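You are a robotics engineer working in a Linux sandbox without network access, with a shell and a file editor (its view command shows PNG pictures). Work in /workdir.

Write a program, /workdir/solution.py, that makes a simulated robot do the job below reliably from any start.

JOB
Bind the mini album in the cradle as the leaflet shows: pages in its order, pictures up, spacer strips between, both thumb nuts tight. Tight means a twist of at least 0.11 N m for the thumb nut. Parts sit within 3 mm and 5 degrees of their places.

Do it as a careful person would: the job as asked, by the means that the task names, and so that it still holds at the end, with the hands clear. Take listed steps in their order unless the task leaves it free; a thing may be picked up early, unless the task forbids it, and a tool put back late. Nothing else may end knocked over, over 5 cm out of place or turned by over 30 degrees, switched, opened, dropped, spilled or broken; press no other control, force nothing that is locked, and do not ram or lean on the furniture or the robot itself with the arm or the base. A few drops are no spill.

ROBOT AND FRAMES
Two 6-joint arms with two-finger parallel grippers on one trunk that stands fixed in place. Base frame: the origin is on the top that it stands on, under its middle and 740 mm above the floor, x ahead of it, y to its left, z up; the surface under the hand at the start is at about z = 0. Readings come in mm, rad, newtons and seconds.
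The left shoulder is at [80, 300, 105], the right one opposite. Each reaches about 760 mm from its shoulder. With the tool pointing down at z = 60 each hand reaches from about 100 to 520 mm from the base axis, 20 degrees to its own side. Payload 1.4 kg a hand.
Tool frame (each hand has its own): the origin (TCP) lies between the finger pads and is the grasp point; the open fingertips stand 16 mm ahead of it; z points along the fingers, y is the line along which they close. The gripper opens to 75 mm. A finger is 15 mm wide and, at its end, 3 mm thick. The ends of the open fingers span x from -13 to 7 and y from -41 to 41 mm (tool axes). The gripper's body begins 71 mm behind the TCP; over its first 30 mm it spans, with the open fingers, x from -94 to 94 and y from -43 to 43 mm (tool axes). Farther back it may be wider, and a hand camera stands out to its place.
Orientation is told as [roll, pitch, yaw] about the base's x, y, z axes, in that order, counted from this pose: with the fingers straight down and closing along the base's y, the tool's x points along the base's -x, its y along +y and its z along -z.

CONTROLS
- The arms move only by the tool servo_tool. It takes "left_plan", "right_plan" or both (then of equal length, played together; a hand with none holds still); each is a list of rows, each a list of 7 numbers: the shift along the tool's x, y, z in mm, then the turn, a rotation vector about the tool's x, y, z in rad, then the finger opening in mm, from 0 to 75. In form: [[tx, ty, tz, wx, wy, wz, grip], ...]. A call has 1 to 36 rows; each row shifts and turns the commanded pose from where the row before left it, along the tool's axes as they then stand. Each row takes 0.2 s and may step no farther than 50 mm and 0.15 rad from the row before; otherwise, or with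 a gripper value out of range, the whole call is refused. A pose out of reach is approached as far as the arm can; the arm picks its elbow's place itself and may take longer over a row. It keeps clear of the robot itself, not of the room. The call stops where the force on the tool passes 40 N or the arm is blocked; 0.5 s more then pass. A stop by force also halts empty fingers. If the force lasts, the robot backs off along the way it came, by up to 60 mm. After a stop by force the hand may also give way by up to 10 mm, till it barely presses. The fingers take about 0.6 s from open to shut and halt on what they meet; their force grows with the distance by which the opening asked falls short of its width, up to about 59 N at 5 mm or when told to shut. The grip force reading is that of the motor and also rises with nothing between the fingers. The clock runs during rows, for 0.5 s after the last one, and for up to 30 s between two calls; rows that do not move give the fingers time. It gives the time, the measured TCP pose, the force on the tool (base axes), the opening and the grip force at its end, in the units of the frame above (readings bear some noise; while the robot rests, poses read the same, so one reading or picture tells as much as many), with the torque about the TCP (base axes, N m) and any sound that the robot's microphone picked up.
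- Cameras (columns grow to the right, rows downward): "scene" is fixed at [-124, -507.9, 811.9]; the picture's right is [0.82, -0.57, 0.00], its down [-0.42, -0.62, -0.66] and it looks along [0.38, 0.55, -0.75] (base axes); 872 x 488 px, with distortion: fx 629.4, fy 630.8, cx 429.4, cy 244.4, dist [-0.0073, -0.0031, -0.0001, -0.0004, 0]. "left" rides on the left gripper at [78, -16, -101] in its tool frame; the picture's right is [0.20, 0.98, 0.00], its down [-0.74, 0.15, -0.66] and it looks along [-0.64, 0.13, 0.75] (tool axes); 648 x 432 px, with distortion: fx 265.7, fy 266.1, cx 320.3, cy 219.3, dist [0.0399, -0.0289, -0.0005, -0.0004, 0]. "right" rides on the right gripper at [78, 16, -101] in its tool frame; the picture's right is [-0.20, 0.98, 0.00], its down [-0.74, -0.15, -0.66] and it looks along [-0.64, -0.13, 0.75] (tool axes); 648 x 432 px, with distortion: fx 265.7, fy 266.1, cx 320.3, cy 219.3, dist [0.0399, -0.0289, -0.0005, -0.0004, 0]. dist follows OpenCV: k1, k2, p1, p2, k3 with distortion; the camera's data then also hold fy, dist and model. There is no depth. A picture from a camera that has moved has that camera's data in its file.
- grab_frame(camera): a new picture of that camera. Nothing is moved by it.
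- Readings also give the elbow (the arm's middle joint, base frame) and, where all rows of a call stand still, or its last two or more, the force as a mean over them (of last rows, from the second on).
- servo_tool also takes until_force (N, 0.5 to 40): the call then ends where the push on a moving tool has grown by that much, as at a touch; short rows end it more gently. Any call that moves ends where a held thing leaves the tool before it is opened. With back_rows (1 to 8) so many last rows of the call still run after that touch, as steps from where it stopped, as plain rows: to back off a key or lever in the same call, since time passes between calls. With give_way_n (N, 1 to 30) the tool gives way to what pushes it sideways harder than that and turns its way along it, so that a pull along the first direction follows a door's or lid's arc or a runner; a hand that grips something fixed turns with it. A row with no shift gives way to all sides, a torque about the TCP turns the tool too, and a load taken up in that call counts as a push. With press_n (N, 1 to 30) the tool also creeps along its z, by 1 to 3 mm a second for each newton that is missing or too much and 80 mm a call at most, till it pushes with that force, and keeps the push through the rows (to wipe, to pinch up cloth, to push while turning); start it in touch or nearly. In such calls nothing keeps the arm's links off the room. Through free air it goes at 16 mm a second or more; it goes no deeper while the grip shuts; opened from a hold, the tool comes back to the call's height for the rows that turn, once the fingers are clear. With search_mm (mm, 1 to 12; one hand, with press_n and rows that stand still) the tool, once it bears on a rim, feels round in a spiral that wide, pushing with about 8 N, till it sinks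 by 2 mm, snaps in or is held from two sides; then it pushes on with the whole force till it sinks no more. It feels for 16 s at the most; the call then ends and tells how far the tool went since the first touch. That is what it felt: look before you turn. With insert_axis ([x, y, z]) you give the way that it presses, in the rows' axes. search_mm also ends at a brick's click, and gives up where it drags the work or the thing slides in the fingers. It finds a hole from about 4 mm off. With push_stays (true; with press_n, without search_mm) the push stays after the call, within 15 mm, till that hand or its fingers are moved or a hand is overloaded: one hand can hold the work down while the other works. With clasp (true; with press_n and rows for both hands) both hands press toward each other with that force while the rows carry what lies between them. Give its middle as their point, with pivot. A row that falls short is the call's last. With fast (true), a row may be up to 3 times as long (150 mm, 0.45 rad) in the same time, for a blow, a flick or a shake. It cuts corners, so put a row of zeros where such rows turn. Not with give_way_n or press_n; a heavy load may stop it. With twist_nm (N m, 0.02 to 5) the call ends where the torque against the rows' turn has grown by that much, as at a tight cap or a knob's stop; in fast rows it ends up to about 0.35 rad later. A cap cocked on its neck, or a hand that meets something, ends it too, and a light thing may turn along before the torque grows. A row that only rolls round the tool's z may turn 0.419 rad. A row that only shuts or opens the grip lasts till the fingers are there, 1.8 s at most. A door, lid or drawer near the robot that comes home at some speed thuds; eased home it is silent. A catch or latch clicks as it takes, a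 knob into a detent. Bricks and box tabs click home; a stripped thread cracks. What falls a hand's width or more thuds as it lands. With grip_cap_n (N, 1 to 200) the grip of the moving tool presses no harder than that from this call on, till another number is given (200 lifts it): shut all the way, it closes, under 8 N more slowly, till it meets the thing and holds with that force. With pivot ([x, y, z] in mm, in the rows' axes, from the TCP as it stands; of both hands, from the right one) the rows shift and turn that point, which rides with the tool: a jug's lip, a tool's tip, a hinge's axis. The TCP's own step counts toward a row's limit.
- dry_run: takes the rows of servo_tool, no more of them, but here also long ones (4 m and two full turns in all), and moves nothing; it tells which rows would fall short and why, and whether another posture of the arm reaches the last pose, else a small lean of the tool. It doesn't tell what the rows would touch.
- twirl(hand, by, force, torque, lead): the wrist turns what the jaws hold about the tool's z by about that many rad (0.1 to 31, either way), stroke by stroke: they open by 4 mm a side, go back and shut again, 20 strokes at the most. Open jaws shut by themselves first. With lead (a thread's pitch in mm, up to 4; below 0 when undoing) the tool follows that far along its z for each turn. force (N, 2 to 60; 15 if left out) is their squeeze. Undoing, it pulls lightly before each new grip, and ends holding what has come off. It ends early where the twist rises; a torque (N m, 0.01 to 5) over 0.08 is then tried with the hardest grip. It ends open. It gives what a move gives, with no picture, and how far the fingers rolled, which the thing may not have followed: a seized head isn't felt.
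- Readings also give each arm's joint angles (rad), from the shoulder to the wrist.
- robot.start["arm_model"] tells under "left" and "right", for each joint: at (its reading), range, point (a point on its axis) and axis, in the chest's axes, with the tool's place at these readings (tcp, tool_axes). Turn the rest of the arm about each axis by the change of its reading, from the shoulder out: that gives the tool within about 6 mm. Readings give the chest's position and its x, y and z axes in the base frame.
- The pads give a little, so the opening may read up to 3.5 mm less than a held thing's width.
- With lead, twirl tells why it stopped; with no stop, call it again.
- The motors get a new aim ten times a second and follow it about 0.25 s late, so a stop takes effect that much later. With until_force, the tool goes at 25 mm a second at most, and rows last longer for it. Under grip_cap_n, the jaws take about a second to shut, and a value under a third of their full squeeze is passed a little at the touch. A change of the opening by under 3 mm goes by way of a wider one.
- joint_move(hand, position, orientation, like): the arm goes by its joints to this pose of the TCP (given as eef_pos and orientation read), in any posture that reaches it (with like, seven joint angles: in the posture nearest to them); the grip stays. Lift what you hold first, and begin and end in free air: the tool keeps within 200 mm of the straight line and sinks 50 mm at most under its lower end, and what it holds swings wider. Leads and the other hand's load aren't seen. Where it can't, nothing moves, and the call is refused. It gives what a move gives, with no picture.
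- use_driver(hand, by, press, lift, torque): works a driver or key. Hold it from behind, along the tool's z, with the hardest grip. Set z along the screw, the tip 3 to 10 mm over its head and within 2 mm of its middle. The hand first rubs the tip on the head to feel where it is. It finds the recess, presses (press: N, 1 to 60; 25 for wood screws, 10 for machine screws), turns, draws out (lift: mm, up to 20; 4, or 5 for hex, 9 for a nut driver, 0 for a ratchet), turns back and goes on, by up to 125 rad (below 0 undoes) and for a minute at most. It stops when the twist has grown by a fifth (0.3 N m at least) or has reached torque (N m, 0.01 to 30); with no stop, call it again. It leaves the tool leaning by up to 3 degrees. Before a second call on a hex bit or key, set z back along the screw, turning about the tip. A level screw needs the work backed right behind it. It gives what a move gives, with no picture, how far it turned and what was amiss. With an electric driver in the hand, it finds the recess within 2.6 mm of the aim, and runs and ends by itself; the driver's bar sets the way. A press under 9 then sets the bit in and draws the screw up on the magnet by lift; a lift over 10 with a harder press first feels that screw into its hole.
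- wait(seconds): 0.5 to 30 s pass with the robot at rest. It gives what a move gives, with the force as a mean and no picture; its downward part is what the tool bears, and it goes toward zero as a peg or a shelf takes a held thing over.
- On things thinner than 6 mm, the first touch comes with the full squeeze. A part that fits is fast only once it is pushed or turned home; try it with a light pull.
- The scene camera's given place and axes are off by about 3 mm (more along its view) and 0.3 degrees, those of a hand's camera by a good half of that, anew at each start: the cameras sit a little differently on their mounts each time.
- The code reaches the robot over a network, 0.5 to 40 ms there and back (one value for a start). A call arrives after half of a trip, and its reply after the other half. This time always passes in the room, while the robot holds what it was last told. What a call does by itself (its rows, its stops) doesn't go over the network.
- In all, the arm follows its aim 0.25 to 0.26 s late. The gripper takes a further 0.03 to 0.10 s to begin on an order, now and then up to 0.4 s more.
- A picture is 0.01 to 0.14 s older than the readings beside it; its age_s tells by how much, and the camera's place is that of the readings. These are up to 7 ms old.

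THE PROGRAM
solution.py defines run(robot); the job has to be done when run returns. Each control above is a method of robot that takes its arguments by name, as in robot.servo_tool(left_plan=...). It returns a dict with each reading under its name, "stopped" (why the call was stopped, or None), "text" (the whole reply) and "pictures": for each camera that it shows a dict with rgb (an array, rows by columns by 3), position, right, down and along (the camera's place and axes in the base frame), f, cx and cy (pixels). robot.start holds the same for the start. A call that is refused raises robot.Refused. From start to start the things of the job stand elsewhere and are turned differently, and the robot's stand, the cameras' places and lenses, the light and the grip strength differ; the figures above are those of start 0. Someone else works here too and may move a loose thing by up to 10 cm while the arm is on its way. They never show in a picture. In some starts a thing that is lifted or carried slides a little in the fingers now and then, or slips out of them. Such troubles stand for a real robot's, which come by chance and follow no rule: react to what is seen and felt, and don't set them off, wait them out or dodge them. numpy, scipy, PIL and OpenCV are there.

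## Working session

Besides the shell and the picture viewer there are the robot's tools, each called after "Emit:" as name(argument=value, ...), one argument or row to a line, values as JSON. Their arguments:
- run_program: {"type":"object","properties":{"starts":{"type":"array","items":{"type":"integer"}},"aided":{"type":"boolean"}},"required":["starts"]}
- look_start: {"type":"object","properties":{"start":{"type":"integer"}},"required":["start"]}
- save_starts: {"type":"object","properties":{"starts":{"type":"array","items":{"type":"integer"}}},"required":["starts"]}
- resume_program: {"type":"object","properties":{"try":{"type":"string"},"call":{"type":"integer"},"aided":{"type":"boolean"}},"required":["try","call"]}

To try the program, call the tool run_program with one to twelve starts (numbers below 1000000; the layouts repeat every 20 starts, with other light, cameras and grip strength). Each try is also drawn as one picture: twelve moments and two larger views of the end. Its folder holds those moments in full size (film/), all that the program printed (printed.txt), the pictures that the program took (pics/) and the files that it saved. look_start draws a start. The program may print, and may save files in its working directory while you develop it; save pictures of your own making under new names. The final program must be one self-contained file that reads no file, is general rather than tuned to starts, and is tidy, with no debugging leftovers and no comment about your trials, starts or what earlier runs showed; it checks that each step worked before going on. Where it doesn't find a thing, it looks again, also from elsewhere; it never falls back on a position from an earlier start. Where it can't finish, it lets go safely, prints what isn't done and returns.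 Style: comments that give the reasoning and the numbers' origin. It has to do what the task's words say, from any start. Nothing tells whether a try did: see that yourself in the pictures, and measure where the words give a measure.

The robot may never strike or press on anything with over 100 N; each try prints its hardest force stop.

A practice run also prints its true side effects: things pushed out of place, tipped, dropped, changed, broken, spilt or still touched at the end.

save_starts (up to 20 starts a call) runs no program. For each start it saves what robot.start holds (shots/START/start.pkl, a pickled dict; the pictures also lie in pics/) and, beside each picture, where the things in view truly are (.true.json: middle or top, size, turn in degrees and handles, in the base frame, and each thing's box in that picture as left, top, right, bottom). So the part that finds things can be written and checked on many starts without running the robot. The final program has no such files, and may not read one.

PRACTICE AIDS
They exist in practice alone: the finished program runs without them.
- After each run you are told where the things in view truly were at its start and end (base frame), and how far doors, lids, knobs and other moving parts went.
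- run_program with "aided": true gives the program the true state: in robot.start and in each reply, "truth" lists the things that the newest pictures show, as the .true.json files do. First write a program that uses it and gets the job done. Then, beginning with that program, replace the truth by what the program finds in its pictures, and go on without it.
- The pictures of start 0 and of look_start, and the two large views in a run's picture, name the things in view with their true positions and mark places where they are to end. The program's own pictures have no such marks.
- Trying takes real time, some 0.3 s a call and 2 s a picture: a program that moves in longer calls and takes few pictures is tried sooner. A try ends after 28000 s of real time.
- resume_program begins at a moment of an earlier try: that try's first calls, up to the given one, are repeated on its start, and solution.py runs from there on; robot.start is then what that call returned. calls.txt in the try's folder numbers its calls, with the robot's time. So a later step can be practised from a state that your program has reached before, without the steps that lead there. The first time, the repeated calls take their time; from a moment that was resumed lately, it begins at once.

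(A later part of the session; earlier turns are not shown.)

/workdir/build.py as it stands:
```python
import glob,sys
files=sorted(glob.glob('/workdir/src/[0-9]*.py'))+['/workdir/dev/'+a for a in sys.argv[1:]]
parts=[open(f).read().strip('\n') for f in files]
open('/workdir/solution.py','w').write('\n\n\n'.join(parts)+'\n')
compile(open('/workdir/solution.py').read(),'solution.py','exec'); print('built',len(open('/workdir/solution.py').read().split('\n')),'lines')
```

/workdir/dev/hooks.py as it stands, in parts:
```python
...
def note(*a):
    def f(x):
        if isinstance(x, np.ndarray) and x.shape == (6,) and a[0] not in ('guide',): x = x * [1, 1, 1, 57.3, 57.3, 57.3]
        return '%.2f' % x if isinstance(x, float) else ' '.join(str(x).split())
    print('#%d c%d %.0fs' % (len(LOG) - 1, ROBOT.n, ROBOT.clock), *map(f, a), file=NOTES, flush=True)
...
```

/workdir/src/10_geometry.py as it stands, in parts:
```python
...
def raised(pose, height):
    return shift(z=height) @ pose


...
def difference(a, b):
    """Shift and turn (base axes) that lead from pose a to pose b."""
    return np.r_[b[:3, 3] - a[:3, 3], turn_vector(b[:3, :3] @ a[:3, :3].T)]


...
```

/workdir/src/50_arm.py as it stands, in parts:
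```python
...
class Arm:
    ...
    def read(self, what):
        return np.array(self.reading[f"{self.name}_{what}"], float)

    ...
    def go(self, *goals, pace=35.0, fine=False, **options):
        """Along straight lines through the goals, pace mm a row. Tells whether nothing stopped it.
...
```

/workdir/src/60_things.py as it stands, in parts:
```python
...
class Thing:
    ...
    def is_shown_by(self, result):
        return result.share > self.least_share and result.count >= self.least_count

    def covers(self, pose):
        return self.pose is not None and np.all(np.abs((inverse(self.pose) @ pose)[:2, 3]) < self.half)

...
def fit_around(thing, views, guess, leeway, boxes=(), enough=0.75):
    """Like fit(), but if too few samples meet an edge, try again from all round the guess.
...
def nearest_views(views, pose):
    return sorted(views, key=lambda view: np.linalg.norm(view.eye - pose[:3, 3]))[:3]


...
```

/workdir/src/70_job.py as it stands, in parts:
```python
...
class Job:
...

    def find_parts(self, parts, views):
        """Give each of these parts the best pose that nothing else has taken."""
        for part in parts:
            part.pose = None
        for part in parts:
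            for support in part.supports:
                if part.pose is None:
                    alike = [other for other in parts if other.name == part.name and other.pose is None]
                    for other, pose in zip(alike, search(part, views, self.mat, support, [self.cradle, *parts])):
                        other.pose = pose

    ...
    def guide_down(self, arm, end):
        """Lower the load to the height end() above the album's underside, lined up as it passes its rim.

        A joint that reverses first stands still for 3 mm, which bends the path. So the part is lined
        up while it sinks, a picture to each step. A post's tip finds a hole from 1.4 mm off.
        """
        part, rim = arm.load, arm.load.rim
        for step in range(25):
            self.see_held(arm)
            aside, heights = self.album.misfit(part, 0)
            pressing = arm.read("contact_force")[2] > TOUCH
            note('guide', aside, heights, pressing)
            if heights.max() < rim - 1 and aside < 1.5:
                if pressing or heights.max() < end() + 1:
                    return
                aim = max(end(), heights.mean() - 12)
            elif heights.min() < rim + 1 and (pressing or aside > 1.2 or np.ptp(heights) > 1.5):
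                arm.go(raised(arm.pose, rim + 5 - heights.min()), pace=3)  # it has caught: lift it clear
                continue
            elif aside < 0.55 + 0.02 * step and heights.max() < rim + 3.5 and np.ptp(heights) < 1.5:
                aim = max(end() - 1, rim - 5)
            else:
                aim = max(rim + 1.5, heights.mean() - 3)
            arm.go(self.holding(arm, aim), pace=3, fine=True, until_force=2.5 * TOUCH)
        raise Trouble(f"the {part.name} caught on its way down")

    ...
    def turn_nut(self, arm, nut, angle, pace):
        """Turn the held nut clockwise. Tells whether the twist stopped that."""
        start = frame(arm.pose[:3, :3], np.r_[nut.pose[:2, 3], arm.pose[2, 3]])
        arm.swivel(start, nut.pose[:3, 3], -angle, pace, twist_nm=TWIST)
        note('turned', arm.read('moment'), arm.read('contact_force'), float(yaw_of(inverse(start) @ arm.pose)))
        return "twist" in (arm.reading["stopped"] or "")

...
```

```bash
cd /workdir; cat src/50_arm.py src/40_edges.py
```

```text
# ---------------------------------------------------------------------------
# The arms
# ---------------------------------------------------------------------------

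WIDE_OPEN = 75.0
AT_LIMIT = 0.06   # rad that a joint should keep from its end, to leave room for corrections
FINGERTIP = 16.0  # the fingertips stand this far ahead of the TCP

# The fingers' outlines as the hand's camera sees them, measured in pictures: which finger (-1 on
# the camera's side), both ends (tool axes, y outward from the finger's inner face), outward direction.
FINGER_LINES = [(-1, (7.1, 2.7, 11.5), (7.4, 6.9, -13.0), (0, 1, 0)),
                (-1, (7.8, 9.6, -20.5), (7.8, 22.3, -51.0), (0, 1, 0)),
                (1, (8.0, 1.5, 11.5), (8.0, 6.0, -14.0), (0, 1, 0)),
                (1, (8.1, 8.7, -20.5), (8.2, 18.8, -45.0), (0, 1, 0)),
                (-1, (-9.4, -0.4, 9.5), (-52.9, 2.3, -38.5), (-1, 0, 0)),
                (1, (-9.4, -0.4, 9.5), (-52.9, 2.3, -38.5), (-1, 0, 0)),
                (1, (-2.0, 0.0, 15.1), (3.0, 0.0, 15.1), (0, 0, 1))]
FINGER_HULLS = [[(8, 0, 15), (8, 2.5, 15), (-6, 0, 15), (8, 9.5, -20), (8, 0, -20), (-36, 0, -20)],
                [(8, 9.5, -20), (8, 0, -20), (-36, 0, -20), (8, 27, -56), (10, 27, -70), (-75, 0, -62)]]


class Chain:
    """An arm's joints and links, as robot.start tells them."""

    TURNING = [0, 1, 3, 4, 5, 6]  # the third of the seven joints is fixed

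    def __init__(self, start, name):
        model = start["arm_model"][name]
        chest = frame(nearest_rotation(np.array(start["chest axes"]).T), start["chest position"])
        self.at = np.array(model["at"])[self.TURNING]
        self.low, self.high = (np.array(model["range"])[self.TURNING] + (0.02, -0.02)).T
        self.low[2] = 0.45  # with the elbow straighter than this, the arm is hard to steer
        self.points = carry(chest, model["point"])[self.TURNING]
        self.axes = unit(np.array(model["axis"])[self.TURNING] @ chest[:3, :3].T)
        self.tool = chest @ frame(nearest_rotation(np.array(model["tool_axes"]).T), model["tcp"])

    def pose(self, joints):
        """The tool's pose, and how it changes with each joint (6 x 6)."""
        pose, axes, points = np.eye(4), [], []
        for axis, point, angle in zip(self.axes, self.points, joints - self.at):
            axes.append(pose[:3, :3] @ axis)
            points.append(carry(pose, point))
            rotation = turn(axis * angle)
            pose = pose @ frame(rotation, point - rotation @ point)
        pose = pose @ self.tool
        return pose, np.c_[np.cross(axes, pose[:3, 3] - points), axes].T


class TrueChain:
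    """Where the tool truly is at given joint readings, learnt from the pictures of the mat.

    The unknowns: each joint's zero (6), the arm's foot's shift (3) and turn (3), and the sag of
    shoulder and elbow (2). Their usual values and spreads come from calibrating against the grid.
    """

    USUAL = np.r_[np.radians([0, 0.45, 0.3, 0, 0, 0]), 0, 0, 0, np.radians([0, -1.1, 0, 0.3, 0.3])]
    SPREAD = np.r_[np.radians([1, 1, 1, 5, 2, 3]), 20, 12, 6, np.radians([0.5, 0.6, 1, 0.3, 0.3])]
    SCATTER = np.array([0.6, 0.6, 0.6, 0.004, 0.004, 0.004])  # backlash that no model explains

    def __init__(self, chain):
        self.chain = chain
        self.errors = self.USUAL.copy()
        self.covariance = np.diag(self.SPREAD ** 2)
        self.rest = np.zeros(6)  # what the model left unexplained in the newest picture

    def model(self, joints):
        """The pose, and how it changes with the joints and with the unknowns."""
        levers = -self.chain.pose(joints)[1][2, 1:3] / 300
        joints = joints + self.errors[:6] + np.r_[0, self.errors[12:] * levers, 0, 0, 0]
        pose, by_joint = self.chain.pose(joints)
        foot, rotation = self.chain.points[0], turn(self.errors[9:12])
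        by_foot = np.eye(6)
        by_foot[:3, 3:] = np.cross(np.eye(3), pose[:3, 3] - foot).T
        pose = frame(rotation, foot - rotation @ foot + self.errors[6:9]) @ pose
        return pose, by_joint, np.c_[by_joint, by_foot, by_joint[:, 1:3] * levers]

    def pose(self, joints):
        return moved(self.model(joints)[0], self.rest)

    def doubt(self, joints):
        """By how many mm the predicted place may be off."""
        slope = self.model(joints)[2][:3]
        return 1 + np.sqrt(np.trace(slope @ self.covariance @ slope.T))

    def learn(self, sightings):
        """Fit the unknowns to pairs of joint readings and true poses, the newest last."""
        for _ in range(2 if len(sightings) > 8 else 4):
            normal_matrix = np.diag(1 / self.SPREAD ** 2)
            gradient = (self.USUAL - self.errors) / self.SPREAD ** 2
            for joints, seen in sightings:
                pose, _, slope = self.model(joints)
                slope = slope / self.SCATTER[:, None]
                normal_matrix += slope.T @ slope
                gradient += slope.T @ (difference(pose, seen) / self.SCATTER)
            self.covariance = np.linalg.inv(normal_matrix)
            self.errors = self.errors + self.covariance @ gradient
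        self.rest = difference(self.model(joints)[0], seen)

    def solve(self, goal, joints):
        """The readings near the given ones that put the tool there; at a joint's limit the turn gives way."""
        weight = np.array([1, 1, 1, 40, 40, 10])
        for _ in range(25):
            pose, slope, _ = self.model(joints)
            error = difference(moved(pose, self.rest), goal) * weight
            # The rows below the slope damp the step, which a nearly straight elbow would blow up.
            low, high = np.maximum(self.chain.low - joints, -0.25), np.minimum(self.chain.high - joints, 0.25)
            step = lsq_linear(np.vstack([slope * weight[:, None], 4 * np.eye(6)]), np.r_[error, np.zeros(6)],
                              (low, high), method="bvls").x
            joints = joints + step
            if np.abs(step).max() < 2e-4:
                break
        return joints

    def posture(self, goal, joints):
        """Like solve(), for a goal that may lie far off: first aim the shoulder and the wrist's roll."""
        joints, foot = joints.copy(), self.chain.points[0]
        now, then = (np.arctan2(*(pose[:3, 3] - foot)[1::-1]) for pose in (self.pose(joints), goal))
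        joints[0] += wrap(then - now) * np.sign(self.chain.axes[0, 2])
        pose, slope, _ = self.model(joints)
        roll = yaw_of(inverse(pose) @ goal) * np.sign(slope[3:, 5] @ pose[:3, 2])
        joints[5] = wrap(joints[5] + roll)
        return self.solve(goal, np.clip(joints, self.chain.low, self.chain.high))


class Arm:
    """One arm with its gripper and camera. All poses are true ones, not those that it reads."""

    def __init__(self, robot, name):
        self.robot, self.name = robot, name
        self.side = 1 if name == "left" else -1
        self.chain = Chain(robot.start, name)
        self.true = TrueChain(self.chain)
        self.reading = robot.start
        self.command = self.read_pose()  # the rows of servo_tool go on from the last commanded pose
        self.grip = WIDE_OPEN
        self.mat = None
        self.told_mount = inverse(self.command) @ View(robot.start["pictures"][name]).told
        self.mount = self.told_mount
        self.finger_views, self.sightings = [], []
        self.load = self.in_hand = None  # what it holds, and that thing's pose in the tool's frame
        self.load_share = 1.0            # how well the load's edges fitted in the last picture
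        self.taken_from = None           # where the load lay

    def read(self, what):
        return np.array(self.reading[f"{self.name}_{what}"], float)

    def read_pose(self):
        rotation = Rotation.from_euler("xyz", self.read("orientation")).as_matrix()
        return frame(rotation, self.read("eef_pos")) @ FINGERS_DOWN

    @property
    def joints(self):
        """The angles read in steps of 0.1 degrees, or 0.7 mm at the tool; the tool's pose reads finer."""
        joints = self.read("joint angles")[Chain.TURNING]
        pose, slope = self.chain.pose(joints)
        return joints + np.linalg.solve(slope, difference(pose, self.read_pose())).clip(-0.01, 0.01)

    @property
    def pose(self):
        return self.true.pose(self.joints)

    @property
    def opening(self):
        return float(self.read("opening"))

    def spans(self, thing):
        """Whether the shut fingers stand as far apart as the thing is wide; the pads give by up to 3.5 mm."""
        return thing.width - 4.5 < self.opening < thing.width + 1.5

    def bearing(self, pose):
        """The direction in which a place lies from the arm's foot."""
        return np.arctan2(*(pose[:3, 3] - self.chain.points[0])[1::-1])

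    def distance(self, pose):
        return np.linalg.norm((pose[:3, 3] - self.chain.points[0])[:2])

    def nearest(self, goal):
        """The pose that the tool would reach when sent to the goal."""
        return self.true.pose(self.true.posture(goal, self.joints))

    def strain(self, goal):
        """0 for a pose well within reach, AT_LIMIT where a joint is at its end, then plus the rad that it misses by."""
        joints = self.true.posture(goal, self.joints)
        error = difference(goal, self.true.pose(joints))
        margin = np.minimum(joints - self.chain.low, self.chain.high - joints).min()
        return np.linalg.norm(error[3:]) + np.linalg.norm(error[:3]) / 100 + max(0, AT_LIMIT - margin)

    # -- moving --

    def go(self, *goals, pace=35.0, fine=False, **options):
        """Along straight lines through the goals, pace mm a row. Tells whether nothing stopped it.

        Friction holds the joints a little off their command. A fine move keeps that lag, so that
        a small step is commanded as just that step.
        """
        path, joints = [], self.joints
        for goal in goals:
            end = self.true.posture(goal, joints)
            a, b = self.true.pose(joints)[:3, 3], self.true.pose(end)[:3, 3]
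            swing = np.linalg.norm(self.true.model(joints)[1][3:] @ (end - joints))
            count = int(np.ceil(max(np.linalg.norm(b - a) / pace, swing / 0.11, 1)))
            for part in np.arange(1, count + 1) / count:
                between = np.clip(joints + part * (end - joints), self.chain.low, self.chain.high)
                between = self.true.solve(frame(self.true.pose(between)[:3, :3], a + part * (b - a)), between)
                path.append(self.chain.pose(between)[0])
            joints = end
        lag = difference(self.chain.pose(self.joints)[0], self.command)
        shares = np.ones(len(path)) if fine else np.linspace(1, 0, len(path) + 1)[1:]
        done = self.play([moved(pose, lag * share) for pose, share in zip(path, shares)], **options)
        if done and not fine:
            # Part of the lag is lasting (sag, or a command that the robot has set back).
            self.command = moved(self.command, 0.3 * difference(self.command, self.read_pose()))
        return done

    def play(self, poses, **options):
        rows, most_turn = [], 0.44 if options.get("fast") else 0.145
        for pose in poses:
            change = difference(self.command, pose)
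            count = int(max(np.linalg.norm(change[:3]) / 48, np.linalg.norm(change[3:]) / most_turn)) + 1
            for _ in range(count):
                axes = self.command[:3, :3]
                rows.append([*(change[:3] @ axes / count), *(change[3:] @ axes / count), self.grip])
                self.command = moved(self.command, change / count)
        for first in range(0, len(rows), 36):
            plan = np.array(rows[first:first + 36]).tolist()
            self.reading = self.robot.servo_tool(**{self.name + "_plan": plan}, **options)
            if self.reading["stopped"]:
                break
        astray = difference(self.command, self.read_pose())
        if self.reading["stopped"] or np.linalg.norm(astray[:3]) > 8 or np.linalg.norm(astray[3:]) > 0.06:
            self.command = self.read_pose()  # as the robot does after a stop, or a row that fell short
        return not self.reading["stopped"] and np.linalg.norm(astray[:3]) < 20

    def swivel(self, start, axis, angle, pace, **options):
        """From the pose `start`, turn about the vertical through a point, pace rad a row. Tells whether nothing stopped it.

        The TCP lies beside the last joint's axis, so the whole arm takes part, and its errors would
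        lead a plain roll some millimetres astray.
        """
        path, joints = [], self.joints
        for part in np.linspace(0, angle, int(abs(angle) / pace) + 2)[1:]:
            joints = self.true.solve(level(*axis, part) @ shift(*-axis) @ start, joints)
            path.append(self.chain.pose(joints)[0])
        return self.play(path, **options)

    def set_grip(self, opening, **options):
        self.grip = float(np.clip(opening, 0, WIDE_OPEN))
        return self.play([self.command], **options)

    # -- seeing --

    def finger_frames(self, opening):
        """For each finger, how to take points from its table into the tool's frame."""
        sides = {finger: finger * self.side for finger in (-1, 1)}
        return {finger: frame(np.diag([1, y, 1]), (0, y * opening / 2, 0)) for finger, y in sides.items()}

    def calibrate_mount(self, view):
        """The camera sits up to 5 mm off its told place; the open fingers in its pictures show where."""
        view = copy(view)
        view.pose = self.told_mount
        self.finger_views.append(view)
        frames = self.finger_frames(WIDE_OPEN)
        rows = np.vstack([segment(*carry(frames[finger], (a, b)), frames[finger][:3, :3] @ out, 1)
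                          for finger, a, b, out in FINGER_LINES])
        result = fit(lambda eye: rows, self.finger_views, np.eye(4), (2, 1.2, 2, 0.002, 0.002, 0.002),
                     reaches=(10, 7, 5, 3, 2, 2))
        self.mount = inverse(result.pose) @ self.told_mount

    def free_pixels(self, view):
        """The mask of what the gripper leaves in view."""
        reach = max(45, self.opening / 2 + 27)
        hulls = [carry(place, hull) for place in self.finger_frames(self.opening).values() for hull in FINGER_HULLS]
        hulls.append([(x, y * reach, z) for x, z in ((10, -60), (-75, -60), (10, -90), (-75, -110)) for y in (-1, 1)])
        free = np.ones(view.rgb.shape[:2], np.uint8)
        for hull in hulls:
            local = carry(inverse(self.mount), hull)
            uv = local[:, :2] / local[:, 2:] * view.focal + view.centre
            cv2.fillConvexPoly(free, cv2.convexHull(np.round(uv).astype(np.int32)), 0)
        return cv2.erode(free, np.ones((7, 7), np.uint8))

    def look(self):
        """A new picture. If view.sure, the grid in it has told where the camera and the tool are."""
        view = View(self.robot.grab_frame(camera=self.name)["pictures"][self.name])
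        if self.opening > WIDE_OPEN - 0.5 and len(self.finger_views) < 5:
            self.calibrate_mount(view)
        view.free = self.free_pixels(view)
        # Before anything is learnt, the place that the tool reads is the best guess.
        expected = self.pose if self.sightings else self.read_pose()
        doubt = self.true.doubt(self.joints) if self.sightings else 12.0

        def guess(rotation):
            axes = expected[:3, :3] if rotation is None else rotation @ self.mount[:3, :3].T
            return frame(axes, expected[:3, 3]) @ self.mount

        camera = locate_camera(view, self.mat, guess, doubt)
        view.sure = camera is not None
        view.pose = camera if view.sure else guess(None)
        if view.sure:
            # Of several sightings in one posture only the newest counts.
            self.sightings = [old for old in self.sightings[-40:] if np.abs(old[0] - self.joints).max() > 0.15]
            self.sightings.append((self.joints, camera))
            self.true.learn([(joints, seen @ inverse(self.mount)) for joints, seen in self.sightings])
        return view
# ---------------------------------------------------------------------------
# Fitting a thing's edges to pictures
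# ---------------------------------------------------------------------------
# An edge sample is one row: point (3), tangent (3), outward direction (3),
# polarity (+1 brighter outside, -1 darker outside, 0 either) and weight.

def segment(a, b, outward, polarity=0, weight=1.0, count=None):
    a, b = np.array(a, float), np.array(b, float)
    count = count or max(2, int(np.linalg.norm(b - a) / 2.5))
    points = a + (b - a) * ((np.arange(count) + 0.5) / count)[:, None]
    return np.c_[points, np.tile(np.r_[unit(b - a), outward, polarity, weight], (count, 1))]


def circle(x, y, z, radius, polarity=0, weight=1.0, count=20):
    angle = np.arange(count) * 2 * np.pi / count
    out = np.c_[np.cos(angle), np.sin(angle), np.zeros(count)]
    return np.c_[out * radius + (x, y, z), np.cross(UP, out), out, np.tile((polarity, weight), (count, 1))]


def rectangle(x0, x1, y0, y1, z, polarity=0, weight=1.0, corner=2.5):
    """The four sides, without the rounded corners."""
    return np.vstack([segment((x0 + corner, y0, z), (x1 - corner, y0, z), (0, -1, 0), polarity, weight),
                      segment((x0 + corner, y1, z), (x1 - corner, y1, z), (0, 1, 0), polarity, weight),
                      segment((x0, y0 + corner, z), (x0, y1 - corner, z), (-1, 0, 0), polarity, weight),
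                      segment((x1, y0 + corner, z), (x1, y1 - corner, z), (1, 0, 0), polarity, weight)])


def cone_sides(axis, low, high, eye):
    """The two outlines of a slim upright cone as seen from the eye; low and high are (height, radius)."""
    toward = np.r_[eye[:2] - axis, 0]
    graze = np.arccos(min(low[1] / np.linalg.norm(toward), 1.0))
    rows = []
    for side in (-1, 1):
        out = turn(UP * side * graze) @ unit(toward)
        rows.append(segment(*(out * radius + (*axis, z) for z, radius in (low, high)), out,
                            count=int((high[0] - low[0]) / 1.5)))
    return np.vstack(rows)


def hidden(points, eye, boxes):
    """Which points lie behind any of the boxes (pose, low corner, high corner)."""
    result = np.zeros(len(points), bool)
    for pose, low, high in boxes:
        back = inverse(pose)
        start, way = carry(back, points), carry(back, eye) - carry(back, points)
        way = np.where(np.abs(way) < 1e-9, 1e-9, way)
        a, b = (np.array(low) - start) / way, (np.array(high) - start) / way
        enter, leave = np.minimum(a, b).max(1), np.maximum(a, b).min(1)
        result |= (leave > np.maximum(enter, 0.002)) & (enter < 1)
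    return result


def find_edges(view, rows, pose, reach):
    """Look across each sample for the nearest clear edge, within reach pixels.

    Gives the rows in view, their pixel normals, the found pixels and the edges' steepness.
    """
    points = carry(pose, rows[:, :3])
    uv = view.pixels(points)
    along = unit(view.pixels(points + 0.1 * rows[:, 3:6] @ pose[:3, :3].T) - uv)
    normal = np.c_[-along[:, 1], along[:, 0]]
    outward = view.pixels(points + 0.1 * rows[:, 6:9] @ pose[:3, :3].T) - uv
    normal *= np.where((normal * outward).sum(1) < 0, -1, 1)[:, None]
    keep = view.shows(uv, 4) & view.shows(uv + 2 * normal) & view.shows(uv - 2 * normal)
    rows, uv, normal = rows[keep], uv[keep], normal[keep]
    if not len(rows):
        return rows, normal, uv, np.zeros(0)
    steps = np.arange(-reach - 1, reach + 1.01, 0.5)
    profile = view.colours(uv[:, None] + steps[:, None] * normal[:, None])
    slope = profile[:, 2:] - profile[:, :-2]
    steep = np.sqrt((slope ** 2).mean(2))
    steep[slope.sum(2) * rows[:, 9:10] < 0] = 0
    steps = steps[1:-1]
    peak = (steep[:, 1:-1] >= steep[:, :-2]) & (steep[:, 1:-1] > steep[:, 2:])
    merit = np.sqrt(steep[:, 1:-1]) * peak * np.exp(-0.5 * (steps[1:-1] / (0.7 * reach)) ** 2)
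    best, index = merit.argmax(1) + 1, np.arange(len(rows))
    before, top, after = (steep[index, best + k] for k in (-1, 0, 1))
    offset = steps[best] + 0.25 * (before - after) / np.minimum(before - 2 * top + after, -1e-6)
    found = merit.max(1) > 0
    return rows, normal, uv + np.where(found, offset, 0)[:, None] * normal, top * found


Fit = namedtuple("Fit", "pose share count")  # share: of the samples in view, those that met an edge


def fit(edges, views, guess, leeway, boxes=(), reaches=(6, 4, 3, 2, 2)):
    """Move a thing from the guess until its edges, edges(eye), lie on those of the pictures.

    leeway: how far the guess may be off along and about the thing's own axes (6 numbers).
    """
    pose, leeway = guess.copy(), np.asarray(leeway, float)
    share = count = 0
    for reach in reaches:
        matches = []
        for view in views:
            rows = edges(carry(inverse(pose), view.eye))
            rows = rows[~hidden(carry(pose, rows[:, :3]), view.eye, boxes)]
            match = find_edges(view, rows, pose, reach)
            if len(match[0]):
                matches.append((view, *match))
        if not matches:
            return Fit(pose, 0.0, 0)
        for scale in np.array([0.6, 0.4, 0.25]) * reach:
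            off = inverse(guess) @ pose
            normal_matrix = np.diag(1 / leeway ** 2)
            gradient = np.r_[off[:3, 3], turn_vector(off[:3, :3])] / leeway ** 2
            met = count = 0
            for view, rows, normal, found, steep in matches:
                points = carry(pose, rows[:, :3])
                uv = view.pixels(points)
                error = ((uv - found) * normal).sum(1)
                slope = np.stack([((view.pixels(points + 0.05 * axis) - uv) * normal).sum(1) / 0.05
                                  for axis in pose[:3, :3].T], 1).clip(-20, 20)
                jacobian = np.c_[slope, np.cross(rows[:, :3], slope)]
                # An edge of 8 grey levels a pixel is found about as well as any; neighbouring
                # samples share their errors, so each counts as good to only about a pixel.
                weight = rows[:, 10] * np.minimum(steep / 8, 1) ** 2 / (1 + (error / scale) ** 2) ** 2
                normal_matrix += (jacobian * weight[:, None]).T @ jacobian
                gradient += jacobian.T @ (weight * error)
                met += np.sum((np.abs(error) < 0.9) & (steep > 2.0))
                count += len(rows)
            step = -np.linalg.solve(normal_matrix, gradient)
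            pose = pose @ frame(turn(step[3:]), step[:3])
            share = met / count
    return Fit(pose, share, count)


def fit_about(pivot, edges, views, guess, leeway, boxes=()):
    """Like fit(), with the leeway reckoned at another point of the thing."""
    offset = np.r_[pivot, np.zeros(8)]
    result = fit(lambda eye: edges(eye + pivot) - offset, views, guess @ shift(*pivot), leeway, boxes)
    return result._replace(pose=result.pose @ inverse(shift(*pivot)))
```

```bash
cd /workdir; cat src/10_geometry.py src/20_view.py src/30_mat.py src/65_leaflet.py; cat dev/hooks.py dev/run0.py dev/nut0.py dev/lib.py
```

```text
# ---------------------------------------------------------------------------
# Poses (4 x 4 matrices, mm and rad)
# ---------------------------------------------------------------------------

UP = np.array([0.0, 0.0, 1.0])
FINGERS_DOWN = np.diag([-1.0, 1.0, -1.0, 1.0])  # the tool at orientation [0, 0, 0]


def frame(rotation=np.eye(3), origin=(0.0, 0.0, 0.0)):
    pose = np.eye(4)
    pose[:3, :3], pose[:3, 3] = rotation, origin
    return pose


def turn(vector):
    return cv2.Rodrigues(np.array(vector, float))[0]


def turn_vector(rotation):
    return Rotation.from_matrix(rotation).as_rotvec()


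def shift(x=0.0, y=0.0, z=0.0):
    return frame(origin=(x, y, z))


def level(x, y, z, yaw):
    """The pose of something that lies flat."""
    return frame(turn(UP * yaw), (x, y, z))


def upright(x, y, z, yaw):
    """The pose of a tool whose fingers point straight down."""
    return level(x, y, z, yaw) @ FINGERS_DOWN


def raised(pose, height):
    return shift(z=height) @ pose


def inverse(pose):
    return frame(pose[:3, :3].T, -pose[:3, :3].T @ pose[:3, 3])


def carry(pose, points):
    return np.asarray(points, float) @ pose[:3, :3].T + pose[:3, 3]


def yaw_of(pose):
    return np.arctan2(pose[1, 0], pose[0, 0])


def tilt_of(pose):
    return np.arccos(np.clip(pose[2, 2], -1, 1))


def wrap(angle, period=2 * np.pi):
    return (angle + period / 2) % period - period / 2


def unit(vectors):
    return vectors / np.maximum(np.linalg.norm(vectors, axis=-1, keepdims=True), 1e-12)


def difference(a, b):
    """Shift and turn (base axes) that lead from pose a to pose b."""
    return np.r_[b[:3, 3] - a[:3, 3], turn_vector(b[:3, :3] @ a[:3, :3].T)]


def moved(pose, change):
    """The counterpart of difference()."""
    return frame(turn(change[3:]) @ pose[:3, :3], pose[:3, 3] + change[:3])


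def nearest_rotation(matrix):
    u, _, v = np.linalg.svd(matrix)
    return u @ v
# ---------------------------------------------------------------------------
# Pictures
# ---------------------------------------------------------------------------

class View:
    """One picture with its lens and with the best known pose of its camera."""

    def __init__(self, picture):
        self.rgb = np.asarray(picture["rgb"], np.float32)
        self.soft = cv2.GaussianBlur(self.rgb, (0, 0), 0.6)
        self.size = np.array(self.rgb.shape[1::-1])
        self.focal = np.array([picture["f"], picture.get("fy", picture["f"])], float)
        self.centre = np.array([picture["cx"], picture["cy"]], float)
        self.dist = np.array(picture.get("dist", np.zeros(5)), float)
        axes = np.array([picture["right"], picture["down"], picture["along"]], float).T
        self.told = frame(nearest_rotation(axes), picture["position"])
        self.pose = self.told.copy()
        self.free = np.ones(self.rgb.shape[:2], np.uint8)  # 0 where the robot hides the room
        self.mat_colour = None

    @property
    def eye(self):
        return self.pose[:3, 3]

    def pixels(self, points):
        """Where points appear; far outside the picture if the lens cannot see them."""
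        local = (np.asarray(points, float) - self.eye) @ self.pose[:3, :3]
        depth = np.maximum(local[..., 2], 1e-3)
        x, y = local[..., 0] / depth, local[..., 1] / depth
        r2 = x * x + y * y
        k1, k2, p1, p2, k3 = self.dist
        gain = 1 + r2 * (k1 + r2 * (k2 + r2 * k3))
        uv = np.stack([x * gain + 2 * p1 * x * y + p2 * (r2 + 2 * x * x),
                       y * gain + p1 * (r2 + 2 * y * y) + 2 * p2 * x * y], -1)
        # Beyond 55 degrees off the axis the lens polynomial folds back on itself.
        return np.where((r2 < 2.0)[..., None], uv * self.focal + self.centre, -1000.0)

    def rays(self, uv):
        """Lines of sight of pixels, in the camera's axes."""
        lens = np.array([[self.focal[0], 0, self.centre[0]], [0, self.focal[1], self.centre[1]], [0, 0, 1]])
        flat = cv2.undistortPointsIter(np.asarray(uv, float).reshape(-1, 1, 2), lens, self.dist,
                                       None, None, (3, 30, 1e-6)).reshape(-1, 2)
        return np.c_[flat, np.ones(len(flat))]

    def shows(self, uv, margin=0):
        inside = np.all((uv >= margin) & (uv <= self.size - 1 - margin), axis=-1)
        at = np.clip(np.round(uv).astype(int), 0, self.size - 1)
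        return inside & (self.free[at[..., 1], at[..., 0]] > 0)

    def colours(self, uv):
        """Colours at a two-dimensional array of pixel places."""
        return cv2.remap(self.soft, uv.astype(np.float32), None, cv2.INTER_CUBIC,
                         borderMode=cv2.BORDER_REPLICATE)

    def plan(self, pose, half_x, half_y, cell):
        """The picture laid onto a plane: colours and what is in view, indexed [x, y] of the pose."""
        x, y = (np.arange(-int(half / cell), int(half / cell) + 1) * cell for half in (half_x, half_y))
        local = np.stack([*np.meshgrid(x, y, indexing="ij"), np.zeros((len(x), len(y)))], -1)
        points = carry(pose, local)
        uv = self.pixels(points)
        return self.colours(uv), self.shows(uv, 2), points
# ---------------------------------------------------------------------------
# The cutting mat. Its printed grid tells where a hand's camera truly is.
# ---------------------------------------------------------------------------

MAT_HALF = np.array([160.0, 390.0])  # the mat measures 320 x 780 x 8 mm
MAT_TOP = 8.0
GRID, BOLD_EVERY = 10.0, 5           # a line every 10 mm; bold ones run through the middle


def find_mat(scene):
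    """The mat's pose from the scene picture: a blue-grey rectangle on yellow wood."""
    cell = 5.0
    colours, seen, points = scene.plan(shift(300, 0, MAT_TOP), 450, 750, cell)
    blue = np.log((colours[..., 2].clip(0) + 8) / (colours[..., 0].clip(0) + 8))
    blue = ((blue - np.median(blue[seen])).clip(-0.3, 0.4) * seen).astype(np.float32)
    x, y = np.meshgrid(np.arange(-70, 71) * cell, np.arange(-92, 93) * cell, indexing="ij")
    best, guess = -np.inf, None
    for yaw in np.radians(np.arange(-20, 21, 2)):
        c, s = np.cos(yaw), np.sin(yaw)
        beyond = np.maximum(np.abs(c * x + s * y) - MAT_HALF[0], np.abs(c * y - s * x) - MAT_HALF[1])
        rim = np.where(np.abs(beyond) < 20, -np.sign(beyond), 0).astype(np.float32)
        score = cv2.filter2D(blue, -1, rim, borderType=cv2.BORDER_CONSTANT)
        at = np.unravel_index(score.argmax(), score.shape)
        if score[at] > best:
            best, guess = score[at], level(*points[at], yaw)
    outline = rectangle(-MAT_HALF[0], MAT_HALF[0], -MAT_HALF[1], MAT_HALF[1], 0, polarity=1)[::2]
    result = fit(lambda eye: outline, [scene], guess, (10, 10, 0.01, 1e-5, 1e-5, 0.03), reaches=(6, 4, 3))
    return result.pose if result.share > 0.15 else None


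class GridLines:
    """The thin bright lines in a hand's picture, and the camera pose that puts them on the grid."""

    def __init__(self, view, guess):
        """guess: the camera's pose in the mat's frame, good to some 8 degrees."""
        self.focal = view.focal[0]
        self.grey = np.log(view.rgb.mean(2) + 8)
        uv, across = self.ridge_points(view.free)
        way = view.rays(uv) @ guess[:3, :3].T
        spot = guess[:3, 3] + way * (guess[2, 3] / np.maximum(-way[:, 2], 1e-6))[:, None]
        # Beyond 330 mm the lines run together.
        near = np.all(np.abs(spot[:, :2]) < MAT_HALF + 30, 1) & (np.linalg.norm(spot - guess[:3, 3], axis=1) < 330)
        self.uv, across = uv[near], across[near]
        if len(self.uv) >= 500:
            self.ray = view.rays(self.uv)
            self.ray_across = view.rays(self.uv + across)
            self.ray_along = view.rays(self.uv + across[:, ::-1] * (-1, 1))

    def ridge_points(self, free):
        """Middles of bright lines, to a fraction of a pixel, and the directions across them."""
        gx, gy, xx, xy, yy = (ndimage.gaussian_filter(self.grey, 0.9, order=order)
                              for order in ((0, 1), (1, 0), (0, 2), (1, 1), (2, 0)))
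        mean, spread = (xx + yy) / 2, np.hypot((xx - yy) / 2, xy)
        bend = spread - mean
        angle = 0.5 * np.arctan2(2 * xy, xx - yy) + np.pi / 2
        nx, ny = np.cos(angle), np.sin(angle)
        offset = (gx * nx + gy * ny) / np.maximum(bend, 1e-6)
        step = ndimage.gaussian_gradient_magnitude(self.grey, 2.0)  # large beside a thing's edge
        ridge = ((np.abs(offset) * np.maximum(np.abs(nx), np.abs(ny)) <= 0.5) & (bend > 0.012)
                 & (np.abs(mean + spread) < 0.5 * bend) & (step < 0.03) & (free > 0))
        v, u = np.nonzero(ridge)
        across = np.c_[nx[ridge], ny[ridge]]
        return np.c_[u, v] + offset[ridge][:, None] * across, across

    def straight_lines(self):
        """Hough transform: the normal, middle ray and point count of each line; each point's line."""
        flat = self.ray[:, :2] * self.focal
        tangent = unit((self.ray_along - self.ray)[:, :2])
        angles, span = 540, 600
        normals = np.c_[np.cos(np.arange(angles) * np.pi / angles), np.sin(np.arange(angles) * np.pi / angles)]
        own = np.round(np.arctan2(tangent[:, 0], -tangent[:, 1]) / np.pi * angles).astype(int)
        tried = (own[:, None] + np.arange(-24, 25)) % angles  # a point's own direction is good to 8 degrees
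        rho = np.round((normals[tried] * flat[:, None]).sum(2)).astype(int).clip(-span, span - 1) + span
        votes = np.bincount((tried * 2 * span + rho).ravel(), minlength=angles * 2 * span)
        votes = cv2.GaussianBlur(votes.reshape(angles, -1).astype(np.float32), (0, 0), 0.6)
        peaks = np.argwhere((votes == cv2.dilate(votes, np.ones((13, 5), np.uint8))) & (votes > 10))
        label, lines = np.full(len(flat), -1), []
        for angle, distance in sorted(peaks, key=lambda p: -votes[p[0], p[1]])[:150]:
            normal, distance = normals[angle], distance - span
            near = np.flatnonzero((label < 0) & (np.abs(flat @ normal - distance) < 4) & (np.abs(tangent @ normal) < 0.2))
            for tolerance in (1.2, 0.8, 0.6):
                members = near[np.abs(flat[near] @ normal - distance) < tolerance]
                if len(members) < 18:
                    break
                middle = flat[members].mean(0)
                normal = np.linalg.eigh(np.cov((flat[members] - middle).T))[1][:, 0]
                distance = middle @ normal
            else:
                label[members] = len(lines)
                lines.append(np.r_[unit(np.r_[normal, -distance / self.focal]),
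                                   unit(np.r_[middle, self.focal]), len(members)])
        return np.reshape(lines, (-1, 7)), label

    def rough_pose(self, guess):
        """The turn from the lines' vanishing points, then height and place from their spacing."""
        lines, label = self.straight_lines()
        if len(lines) < 6:
            return guess
        rotation, index = guess[:3, :3], np.arange(len(lines))
        for scale in (0.1, 0.07, 0.05, 0.03, 0.02, 0.015, 0.01, 0.007, 0.005, 0.005):
            normal, middle = lines[:, :3] @ rotation.T, lines[:, 3:6] @ rotation.T
            lever = np.sqrt(1 - middle[:, :2] ** 2)
            runs_along = np.abs(normal[:, :2] / lever).argmin(1)
            error = (normal[:, :2] / lever)[index, runs_along]
            jacobian = np.cross(normal, np.eye(3)[runs_along]) / lever[index, runs_along][:, None]
            weight = lines[:, 6] / (1 + (error / scale) ** 2) ** 2
            rotation = turn(-np.linalg.solve((jacobian * weight[:, None]).T @ jacobian + 1e-3 * np.eye(3),
                                             jacobian.T @ (weight * error))) @ rotation
        way = self.ray @ rotation.T
        run = way[:, :2] / np.maximum(-way[:, 2:], 1e-3)
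        weight = ((label >= 0) & (np.abs(error) < 0.015)[label]) / (1 + (run ** 2).sum(1))
        heights = guess[2, 3] + np.arange(-20, 20, 0.25)
        waves = []
        for axis in (0, 1):
            use = (runs_along[label] != axis) & (weight > 0)
            waves.append(np.exp(2j * np.pi / GRID * heights[:, None] * run[use, axis]) @ weight[use])
        best = np.abs(waves).sum(0).argmax()
        phase = -np.angle(np.array(waves)[:, best]) * GRID / (2 * np.pi)
        return frame(rotation, np.r_[guess[:2, 3] + wrap(phase - guess[:2, 3], GRID), heights[best]])

    def refine(self, pose):
        """Least squares on each point's distance from its grid line. Gives None if they do not agree."""
        index = np.arange(len(self.ray))
        for scale in (2, 2, 1.5, 1, 1, 0.7, 0.5, 0.4, 0.4):
            ways = [ray @ pose[:3, :3].T for ray in (self.ray, self.ray_across, self.ray_along)]
            spot, beside, ahead = (way * (pose[2, 3] / np.maximum(-way[:, 2:], 1e-3)) for way in ways)
            run = np.abs(ahead - spot)[:, :2]
            axis = run.argmin(1)  # the coordinate that stays the same along the line
            pixel = np.abs(beside - spot)[index, axis] + 1e-3
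            usable = (run.min(1) < 0.25 * run.max(1)) & (pixel < 1.8)
            place = spot[:, :2] + pose[:2, 3]
            usable &= np.all(np.abs(place) < MAT_HALF - 8, 1)
            error = wrap(place[index, axis], GRID) / pixel
            slope = np.eye(3)[axis]
            slope[:, 2] = spot[index, axis] / pose[2, 3]
            jacobian = np.c_[slope, np.cross(spot, slope)] / pixel[:, None]
            weight = usable / (1 + (error / scale) ** 2) ** 2
            pose = moved(pose, -np.linalg.solve((jacobian * weight[:, None]).T @ jacobian + 1e-3 * np.eye(6),
                                                jacobian.T @ (weight * error)))
        self.on_line = usable & (np.abs(error) < 0.6)
        self.axis, self.pixel = axis, pixel
        self.line = np.round(place[index, axis] / GRID).astype(int)
        # By chance about one point in ten lies on a line; with the right pose, most of both families do.
        agree = all(np.sum(self.on_line & (axis == a)) > max(200, 0.45 * np.sum(usable & (axis == a))) for a in (0, 1))
        return pose if agree else None

    def bold_evidence(self):
        """For each axis: how much more ink the lines of each number modulo five hold than the others."""
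        ink = ndimage.gaussian_filter(self.grey, 1.2) - ndimage.gaussian_filter(self.grey, 2.5)
        ink = ndimage.map_coordinates(ink, self.uv.T[::-1], order=1) * self.pixel
        table = np.zeros((2, BOLD_EVERY))
        for axis, number in np.ndindex(table.shape):
            use = self.on_line & (self.axis == axis) & (self.line % BOLD_EVERY == number)
            table[axis, number] = np.median(ink[use]) if use.sum() > 20 else np.nan
        return np.nan_to_num(table / np.nanmedian(table, axis=1, keepdims=True) - 1)


def locate_camera(view, mat, guess, doubt):
    """The camera's true pose, or None. doubt: how many mm the guessed place may be off.

    guess(rotation) gives the expected pose, given the camera's true rotation or None.
    """
    start = inverse(mat) @ guess(None)
    lines = GridLines(view, start)
    if len(lines.uv) < 500:
        return None
    pose = lines.refine(start) if doubt < 3 else None
    if pose is None:
        pose = lines.refine(lines.rough_pose(start))
    if pose is None:
        return None
    # The grid repeats, so the place is known but for whole lines: weigh bold lines against the guess.
    expected = (inverse(mat) @ guess((mat @ pose)[:3, :3]))[:2, 3]
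    for axis, evidence in enumerate(lines.bold_evidence()):
        steps = np.arange(-3, 4)
        miss = pose[axis, 3] - steps * GRID - expected[axis]
        pose[axis, 3] -= GRID * steps[np.argmax(15 * evidence[steps % BOLD_EVERY].clip(0, 0.5) - 0.5 * (miss / doubt) ** 2)]
    view.mat_colour = np.median(view.colours(lines.uv[lines.on_line][None] + (2.5, 2.5))[0], axis=0) + 3
    return mat @ pose
# ---------------------------------------------------------------------------
# The leaflet
# ---------------------------------------------------------------------------

PAGE_COLOURS = ("red", "yellow", "green", "blue")
# The steps stand five to a row, 78 mm apart, in rows 82 mm apart. Steps 4, 6, 8 and 10 add a page.
PAGE_STEPS = [(-82 * ((step - 1) // 5), -78 * ((step - 1) % 5)) for step in (4, 6, 8, 10)]


def page_order(views, mat):
    """The pages' colours in the order of the leaflet's steps, or None if they are not plain.

    A step draws its new part in full colour over the faded earlier ones: a page shows as a bar
    of about 40 x 5 mm that sinks a little to the right, with blank paper above it.
    """
    # The sheet stands some 25 mm behind the mat and leans back by 25 degrees; x runs up it, y to the left.
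    sheet = mat @ frame(turn((0, np.radians(-65), 0)), (MAT_HALF[0] + 25, 0, -MAT_TOP)) @ shift(170)
    up, left = np.mgrid[-14:15, -20:21]
    bar, above = (np.abs(up - 0.15 * left - height) < 2.5 for height in (0, 9))
    strength = {name: np.zeros((301, 601)) for name in PAGE_COLOURS}
    for view in views:
        colours, seen, _ = view.plan(sheet, 150, 300, 1.0)
        if not seen.any():
            continue
        logs = np.log(colours.clip(0) / np.median(colours[seen], axis=0) + 0.15)
        hue = np.stack([logs[..., 0] - logs[..., 1], logs[..., 2] - logs[..., 1]], -1)
        blank = cv2.filter2D(np.exp(logs.mean(-1)).clip(0, 0.9) / 0.9, -1, above / above.sum()) ** 3
        for name in PAGE_COLOURS:
            way = unit(np.array(COLOURS[name][:2]))
            pure = (hue @ way - 1.5 * np.abs(hue @ (way[1], -way[0]))).clip(0, 0.6) * seen
            bars = ndimage.maximum_filter(cv2.filter2D(pure, -1, bar / bar.sum()) * blank, 15)
            strength[name] = np.maximum(strength[name], bars)
    # An order is as good as its weakest page, wherever the sheet's steps are laid on the pictures.
    offsets = np.array(PAGE_STEPS) - PAGE_STEPS[2]
    shifted = {(name, k): ndimage.shift(strength[name], -offset, order=0)
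               for name in PAGE_COLOURS for k, offset in enumerate(offsets)}
    (second, _), (best, order) = sorted((np.min([shifted[name, k] for k, name in enumerate(order)], 0).max(), order)
                                        for order in permutations(PAGE_COLOURS))[-2:]
    return order if best > max(0.05, 2 * second) else None
import pickle, time, sys, traceback, io, os
np.set_printoptions(precision=2, suppress=True, linewidth=200)
LOG = []
class Counting:
    def __init__(self, robot, n=0):
        self.robot, self.n, self.start, self.Refused, self.truth = robot, n, robot.start, robot.Refused, None
        self.clock = 0
    def __getattr__(self, name):
        f = getattr(self.robot, name)
        def call(**k):
            self.n += 1
            r = f(**k)
            if 'truth' in r: self.truth = r['truth']
            if 'clock' in r: self.clock = r['clock']
            if r.get('stopped'): note('STOP', name, r['stopped'])
            m = [l for l in r.get('text', '').split('\n') if 'sound' in l.lower() or 'heard' in l.lower()]
            if m or name == 'twirl': note('TEXT', name, m if name != 'twirl' else r['text'][:400])
            return r
        return call
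ROBOT = None
_look = Arm.look
def _logged_look(self, *a, **k):
    view = _look(self, *a, **k)
    f = sys._getframe(1)
    view.index = len(LOG)
    LOG.append(dict(h=self.name, rgb=cv2.imencode('.png', view.rgb.astype(np.uint8))[1], lens=(view.focal, view.centre, view.dist), pose=view.pose, told=view.told,
                    free=np.packbits(view.free), sure=view.sure, mat_colour=view.mat_colour, mount=self.mount, opening=self.opening, tool=self.pose, mat=self.mat,
                    where=f.f_code.co_name + '<' + f.f_back.f_code.co_name, clock=self.reading['clock'], truth=ROBOT.truth, call=ROBOT.n,
                    in_hand=self.in_hand, load=self.load and self.load.name, joints=self.joints))
    return view
Arm.look = _logged_look
def save_log():
    for k in range(0, len(LOG), 70): pickle.dump(LOG[k:k + 70], open('views%02d.pkl' % (k // 70), 'wb'))
NOTES = open('notes.txt', 'w')
def note(*a):
    def f(x):
        if isinstance(x, np.ndarray) and x.shape == (6,) and a[0] not in ('guide',): x = x * [1, 1, 1, 57.3, 57.3, 57.3]
        return '%.2f' % x if isinstance(x, float) else ' '.join(str(x).split())
    print('#%d c%d %.0fs' % (len(LOG) - 1, ROBOT.n, ROBOT.clock), *map(f, a), file=NOTES, flush=True)
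class _P(pickle.Pickler):
    def persistent_id(self, obj):
        if isinstance(obj, type) and globals().get(obj.__name__) is obj and obj.__module__ == __name__: return obj.__name__
        if isinstance(obj, Counting): return '@robot'
class _U(pickle.Unpickler):
    def persistent_load(self, pid):
        return ROBOT if pid == '@robot' else None if pid == '@none' else globals()[pid]
def save_state(job, tag=''):
    readings = [a.reading for a in job.arms]
    for a in job.arms: a.reading = {k: v for k, v in a.reading.items() if k != 'pictures'}; a.finger_views = a.finger_views if len(a.finger_views) < 5 else [None] * 5
    _P(open('state_%d.pkl' % ROBOT.n, 'wb')).dump(job)
    note('STATE', ROBOT.n, tag)
def load_state(run, call):
    return _U(open(f'/workdir/runs/{run}/state_{call}.pkl', 'rb')).load()
def true_of(thing):
    t = ROBOT.truth or []
    t = t['things'] if isinstance(t, dict) else t
    key = thing.name if 'cover' in thing.name else thing.name.split()[-1]
    t = [x for x in t if x['name'].endswith(key)]
    if not t or thing.pose is None: return None
    x = min(t, key=lambda x: np.linalg.norm(np.array(x['centre']) - thing.pose[:3, 3] - (0, 0, thing.height / 2)))
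    return x['centre'], x['yaw'], x['tilt'], x['foot_top_z']
_persist = Job.persist
def _logged_persist(self, step, part):
    save_state(self, part.name)
    _persist(self, step, part)
    note('TRUE', true_of(part), part.pose[:3, 3])
Job.persist = _logged_persist
_see_nut = Job.see_nut
def _logged_nut(self, arm, nut):
    _see_nut(self, arm, nut)
    if ROBOT.truth: note('true', true_of(nut))
Job.see_nut = _logged_nut
_run = run
_init = Job.__init__
def _keep(self, robot):
    global JOB
    _init(self, robot); JOB = self
Job.__init__ = _keep
def run(robot):
    global ROBOT
    ROBOT = Counting(robot)
    try:
        _run(ROBOT)
    except Exception:
        print(traceback.format_exc()[-600:])
    save_state(JOB, 'end')
    save_log()
def run(robot):
    global ROBOT
    ROBOT = Counting(robot, 340)
    job = load_state('022_start1', 340)
    job.album.nuts = []; job.parts = job.things[1:]
    try:
        for a in job.arms: a.reading = robot.start
        for nut in job.nuts: job.persist(job.fasten, nut)
        job.clear_hands()
    except Exception:
        print(traceback.format_exc()[-600:])
    save_log()
import glob,pickle,sys
for _f in sorted(glob.glob('/workdir/src/[0-9]*.py')): exec(compile(open(_f).read(),_f,'exec'))
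from mont import mont
np.set_printoptions(precision=2,suppress=True,linewidth=200)
def calviews(s):
    am,log=pickle.load(open(f'/workdir/runs/004_start{s}/log.pkl','rb')); _,loc=pickle.load(open(f'/workdir/dev/loc{s}.pkl','rb'))
    out={}
    for k,h,tag,r,p0,R0,p,R,i in loc:
        if tag in('small','rot'): continue
        c=View(log[k][2]['pictures'][h]); c.pose=frame(R,p); c.r=r; c.h=h; c.tag=tag; out[k]=c
    return out
def overlay(view,items,sc=4,pad=12,gain=1.3,rot=True,box=None):
    """items: (rows,pose)"""
    uvs=[view.pixels(carry(T,r[:,:3])) for r,T in items]
    a=np.vstack(uvs); a=a[np.all((a>0)&(a<view.size),1)]
    lo=np.maximum(a.min(0)-pad,0).astype(int); hi=np.minimum(a.max(0)+pad,view.size).astype(int)
    if box: lo,hi=np.array(box[:2]),np.array(box[2:])
    im=cv2.resize(np.clip(view.rgb[lo[1]:hi[1],lo[0]:hi[0]]*gain,0,255).astype(np.uint8),None,fx=sc,fy=sc,interpolation=cv2.INTER_CUBIC)
    for k,uv in enumerate(uvs):
        for p in uv[view.shows(uv)]: cv2.circle(im,tuple(np.round(((p-lo+.5)*sc-.5)*16).astype(int)),14,[(0,255,0),(255,0,255),(0,255,255)][k%3],-1,cv2.LINE_AA,4)
    return im[::-1,::-1].copy() if rot else im
def loadviews(run,only=None):
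    import os
    L=sum((pickle.load(open(f,'rb')) for f in sorted(glob.glob(f'/workdir/runs/{run}/views*.pkl'))),[]); out=[]
    for k,d in enumerate(L):
        if only is not None and k not in only: out.append(None); continue
        v=View.__new__(View); v.rgb=cv2.imdecode(d['rgb'],1).astype(np.float32); v.soft=cv2.GaussianBlur(v.rgb,(0,0),.6); v.size=np.array(v.rgb.shape[1::-1])
        v.focal,v.centre,v.dist=d['lens']; v.free=np.unpackbits(d['free']).reshape(v.rgb.shape[:2]); v.index=k
        for a in d:
            if a not in('rgb','lens','free'): setattr(v,a,d[a])
        out.append(v)
    return out
def u8(a,g=1): return (np.asarray(a)*g).clip(0,255).astype(np.uint8)
```

```bash
cd /workdir; python - <<'E'
import re
p='src/70_job.py'; s=open(p).read()
s=s.replace('''return "twist" in (arm.reading["stopped"] or "")''','''return "torque" in (arm.reading["stopped"] or "")''')
s=s.replace('''        for part in parts:
            part.pose = None
        for part in parts:
            for support''','''        for part in parts:
            part.pose = self.left_on_album(part, views)
        for part in parts:
            for support''')
s=s.replace('''    def find_parts(self, parts, views):''','''    def left_on_album(self, part, views):
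        """The pose of a part that was last seen over the cradle, if it is still there."""
        if part.pose is None or not self.cradle.covers(part.pose):
            return None
        result = fit_around(part, nearest_views(views, part.pose), part.pose, (1, 1, 3, 0.05, 0.05, 0.02))
        note('left on album', part.name, result.share, result.count, difference(part.pose, result.pose))
        return result.pose if part.is_shown_by(result) else None

    def find_parts(self, parts, views):''')
s=s.replace('''        part, rim = arm.load, arm.load.rim
        for step in range(25):
''','''        part, rim, catches = arm.load, arm.load.rim, 0
        for step in range(25):
''')
s=s.replace('''            elif heights.min() < rim + 1 and (pressing or aside > 1.2 or np.ptp(heights) > 1.5):
                arm.go(raised(arm.pose, rim + 5 - heights.min()), pace=3)  # it has caught: lift it clear
                continue
''','''            elif pressing or (heights.min() < rim + 1 and (aside > 1.2 or np.ptp(heights) > 1.5)):
                arm.go(raised(arm.pose, max(rim + 5 - heights.min(), 5)), pace=3)  # it has caught: lift it clear
                catches += 1
                if catches > 3:
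                    break
                continue
''')
open(p,'w').write(s)
E
cat dev/run0.py; python build.py hooks.py run0.py; ls runs; df -h /workdir | tail -1; du -sh runs
```

```text
_run = run
_init = Job.__init__
def _keep(self, robot):
    global JOB
    _init(self, robot); JOB = self
Job.__init__ = _keep
def run(robot):
    global ROBOT
    ROBOT = Counting(robot)
    try:
        _run(ROBOT)
    except Exception:
        print(traceback.format_exc()[-600:])
    save_state(JOB, 'end')
    save_log()
built 1731 lines
002_start0
003_start0
004_start0
004_start18
005_start1
005_start14
006_start1
006_start13
006_start14
006_start19
006_start2
006_start27
007_start0
008_start0
009_start0
009_start4
010_start0
011_start0
012_start2
012_start6
013_start2
014_start2
015_start0
015_start2
015_start4
015_start6
016_start1
016_start13
016_start15
016_start3
016_start5
016_start7
017_start1
018_start1
019_start1
020_start1
021_start1
022_start1
023_start1
/dev/vda        252G  1.9G   80G   3% /
430M	runs
```

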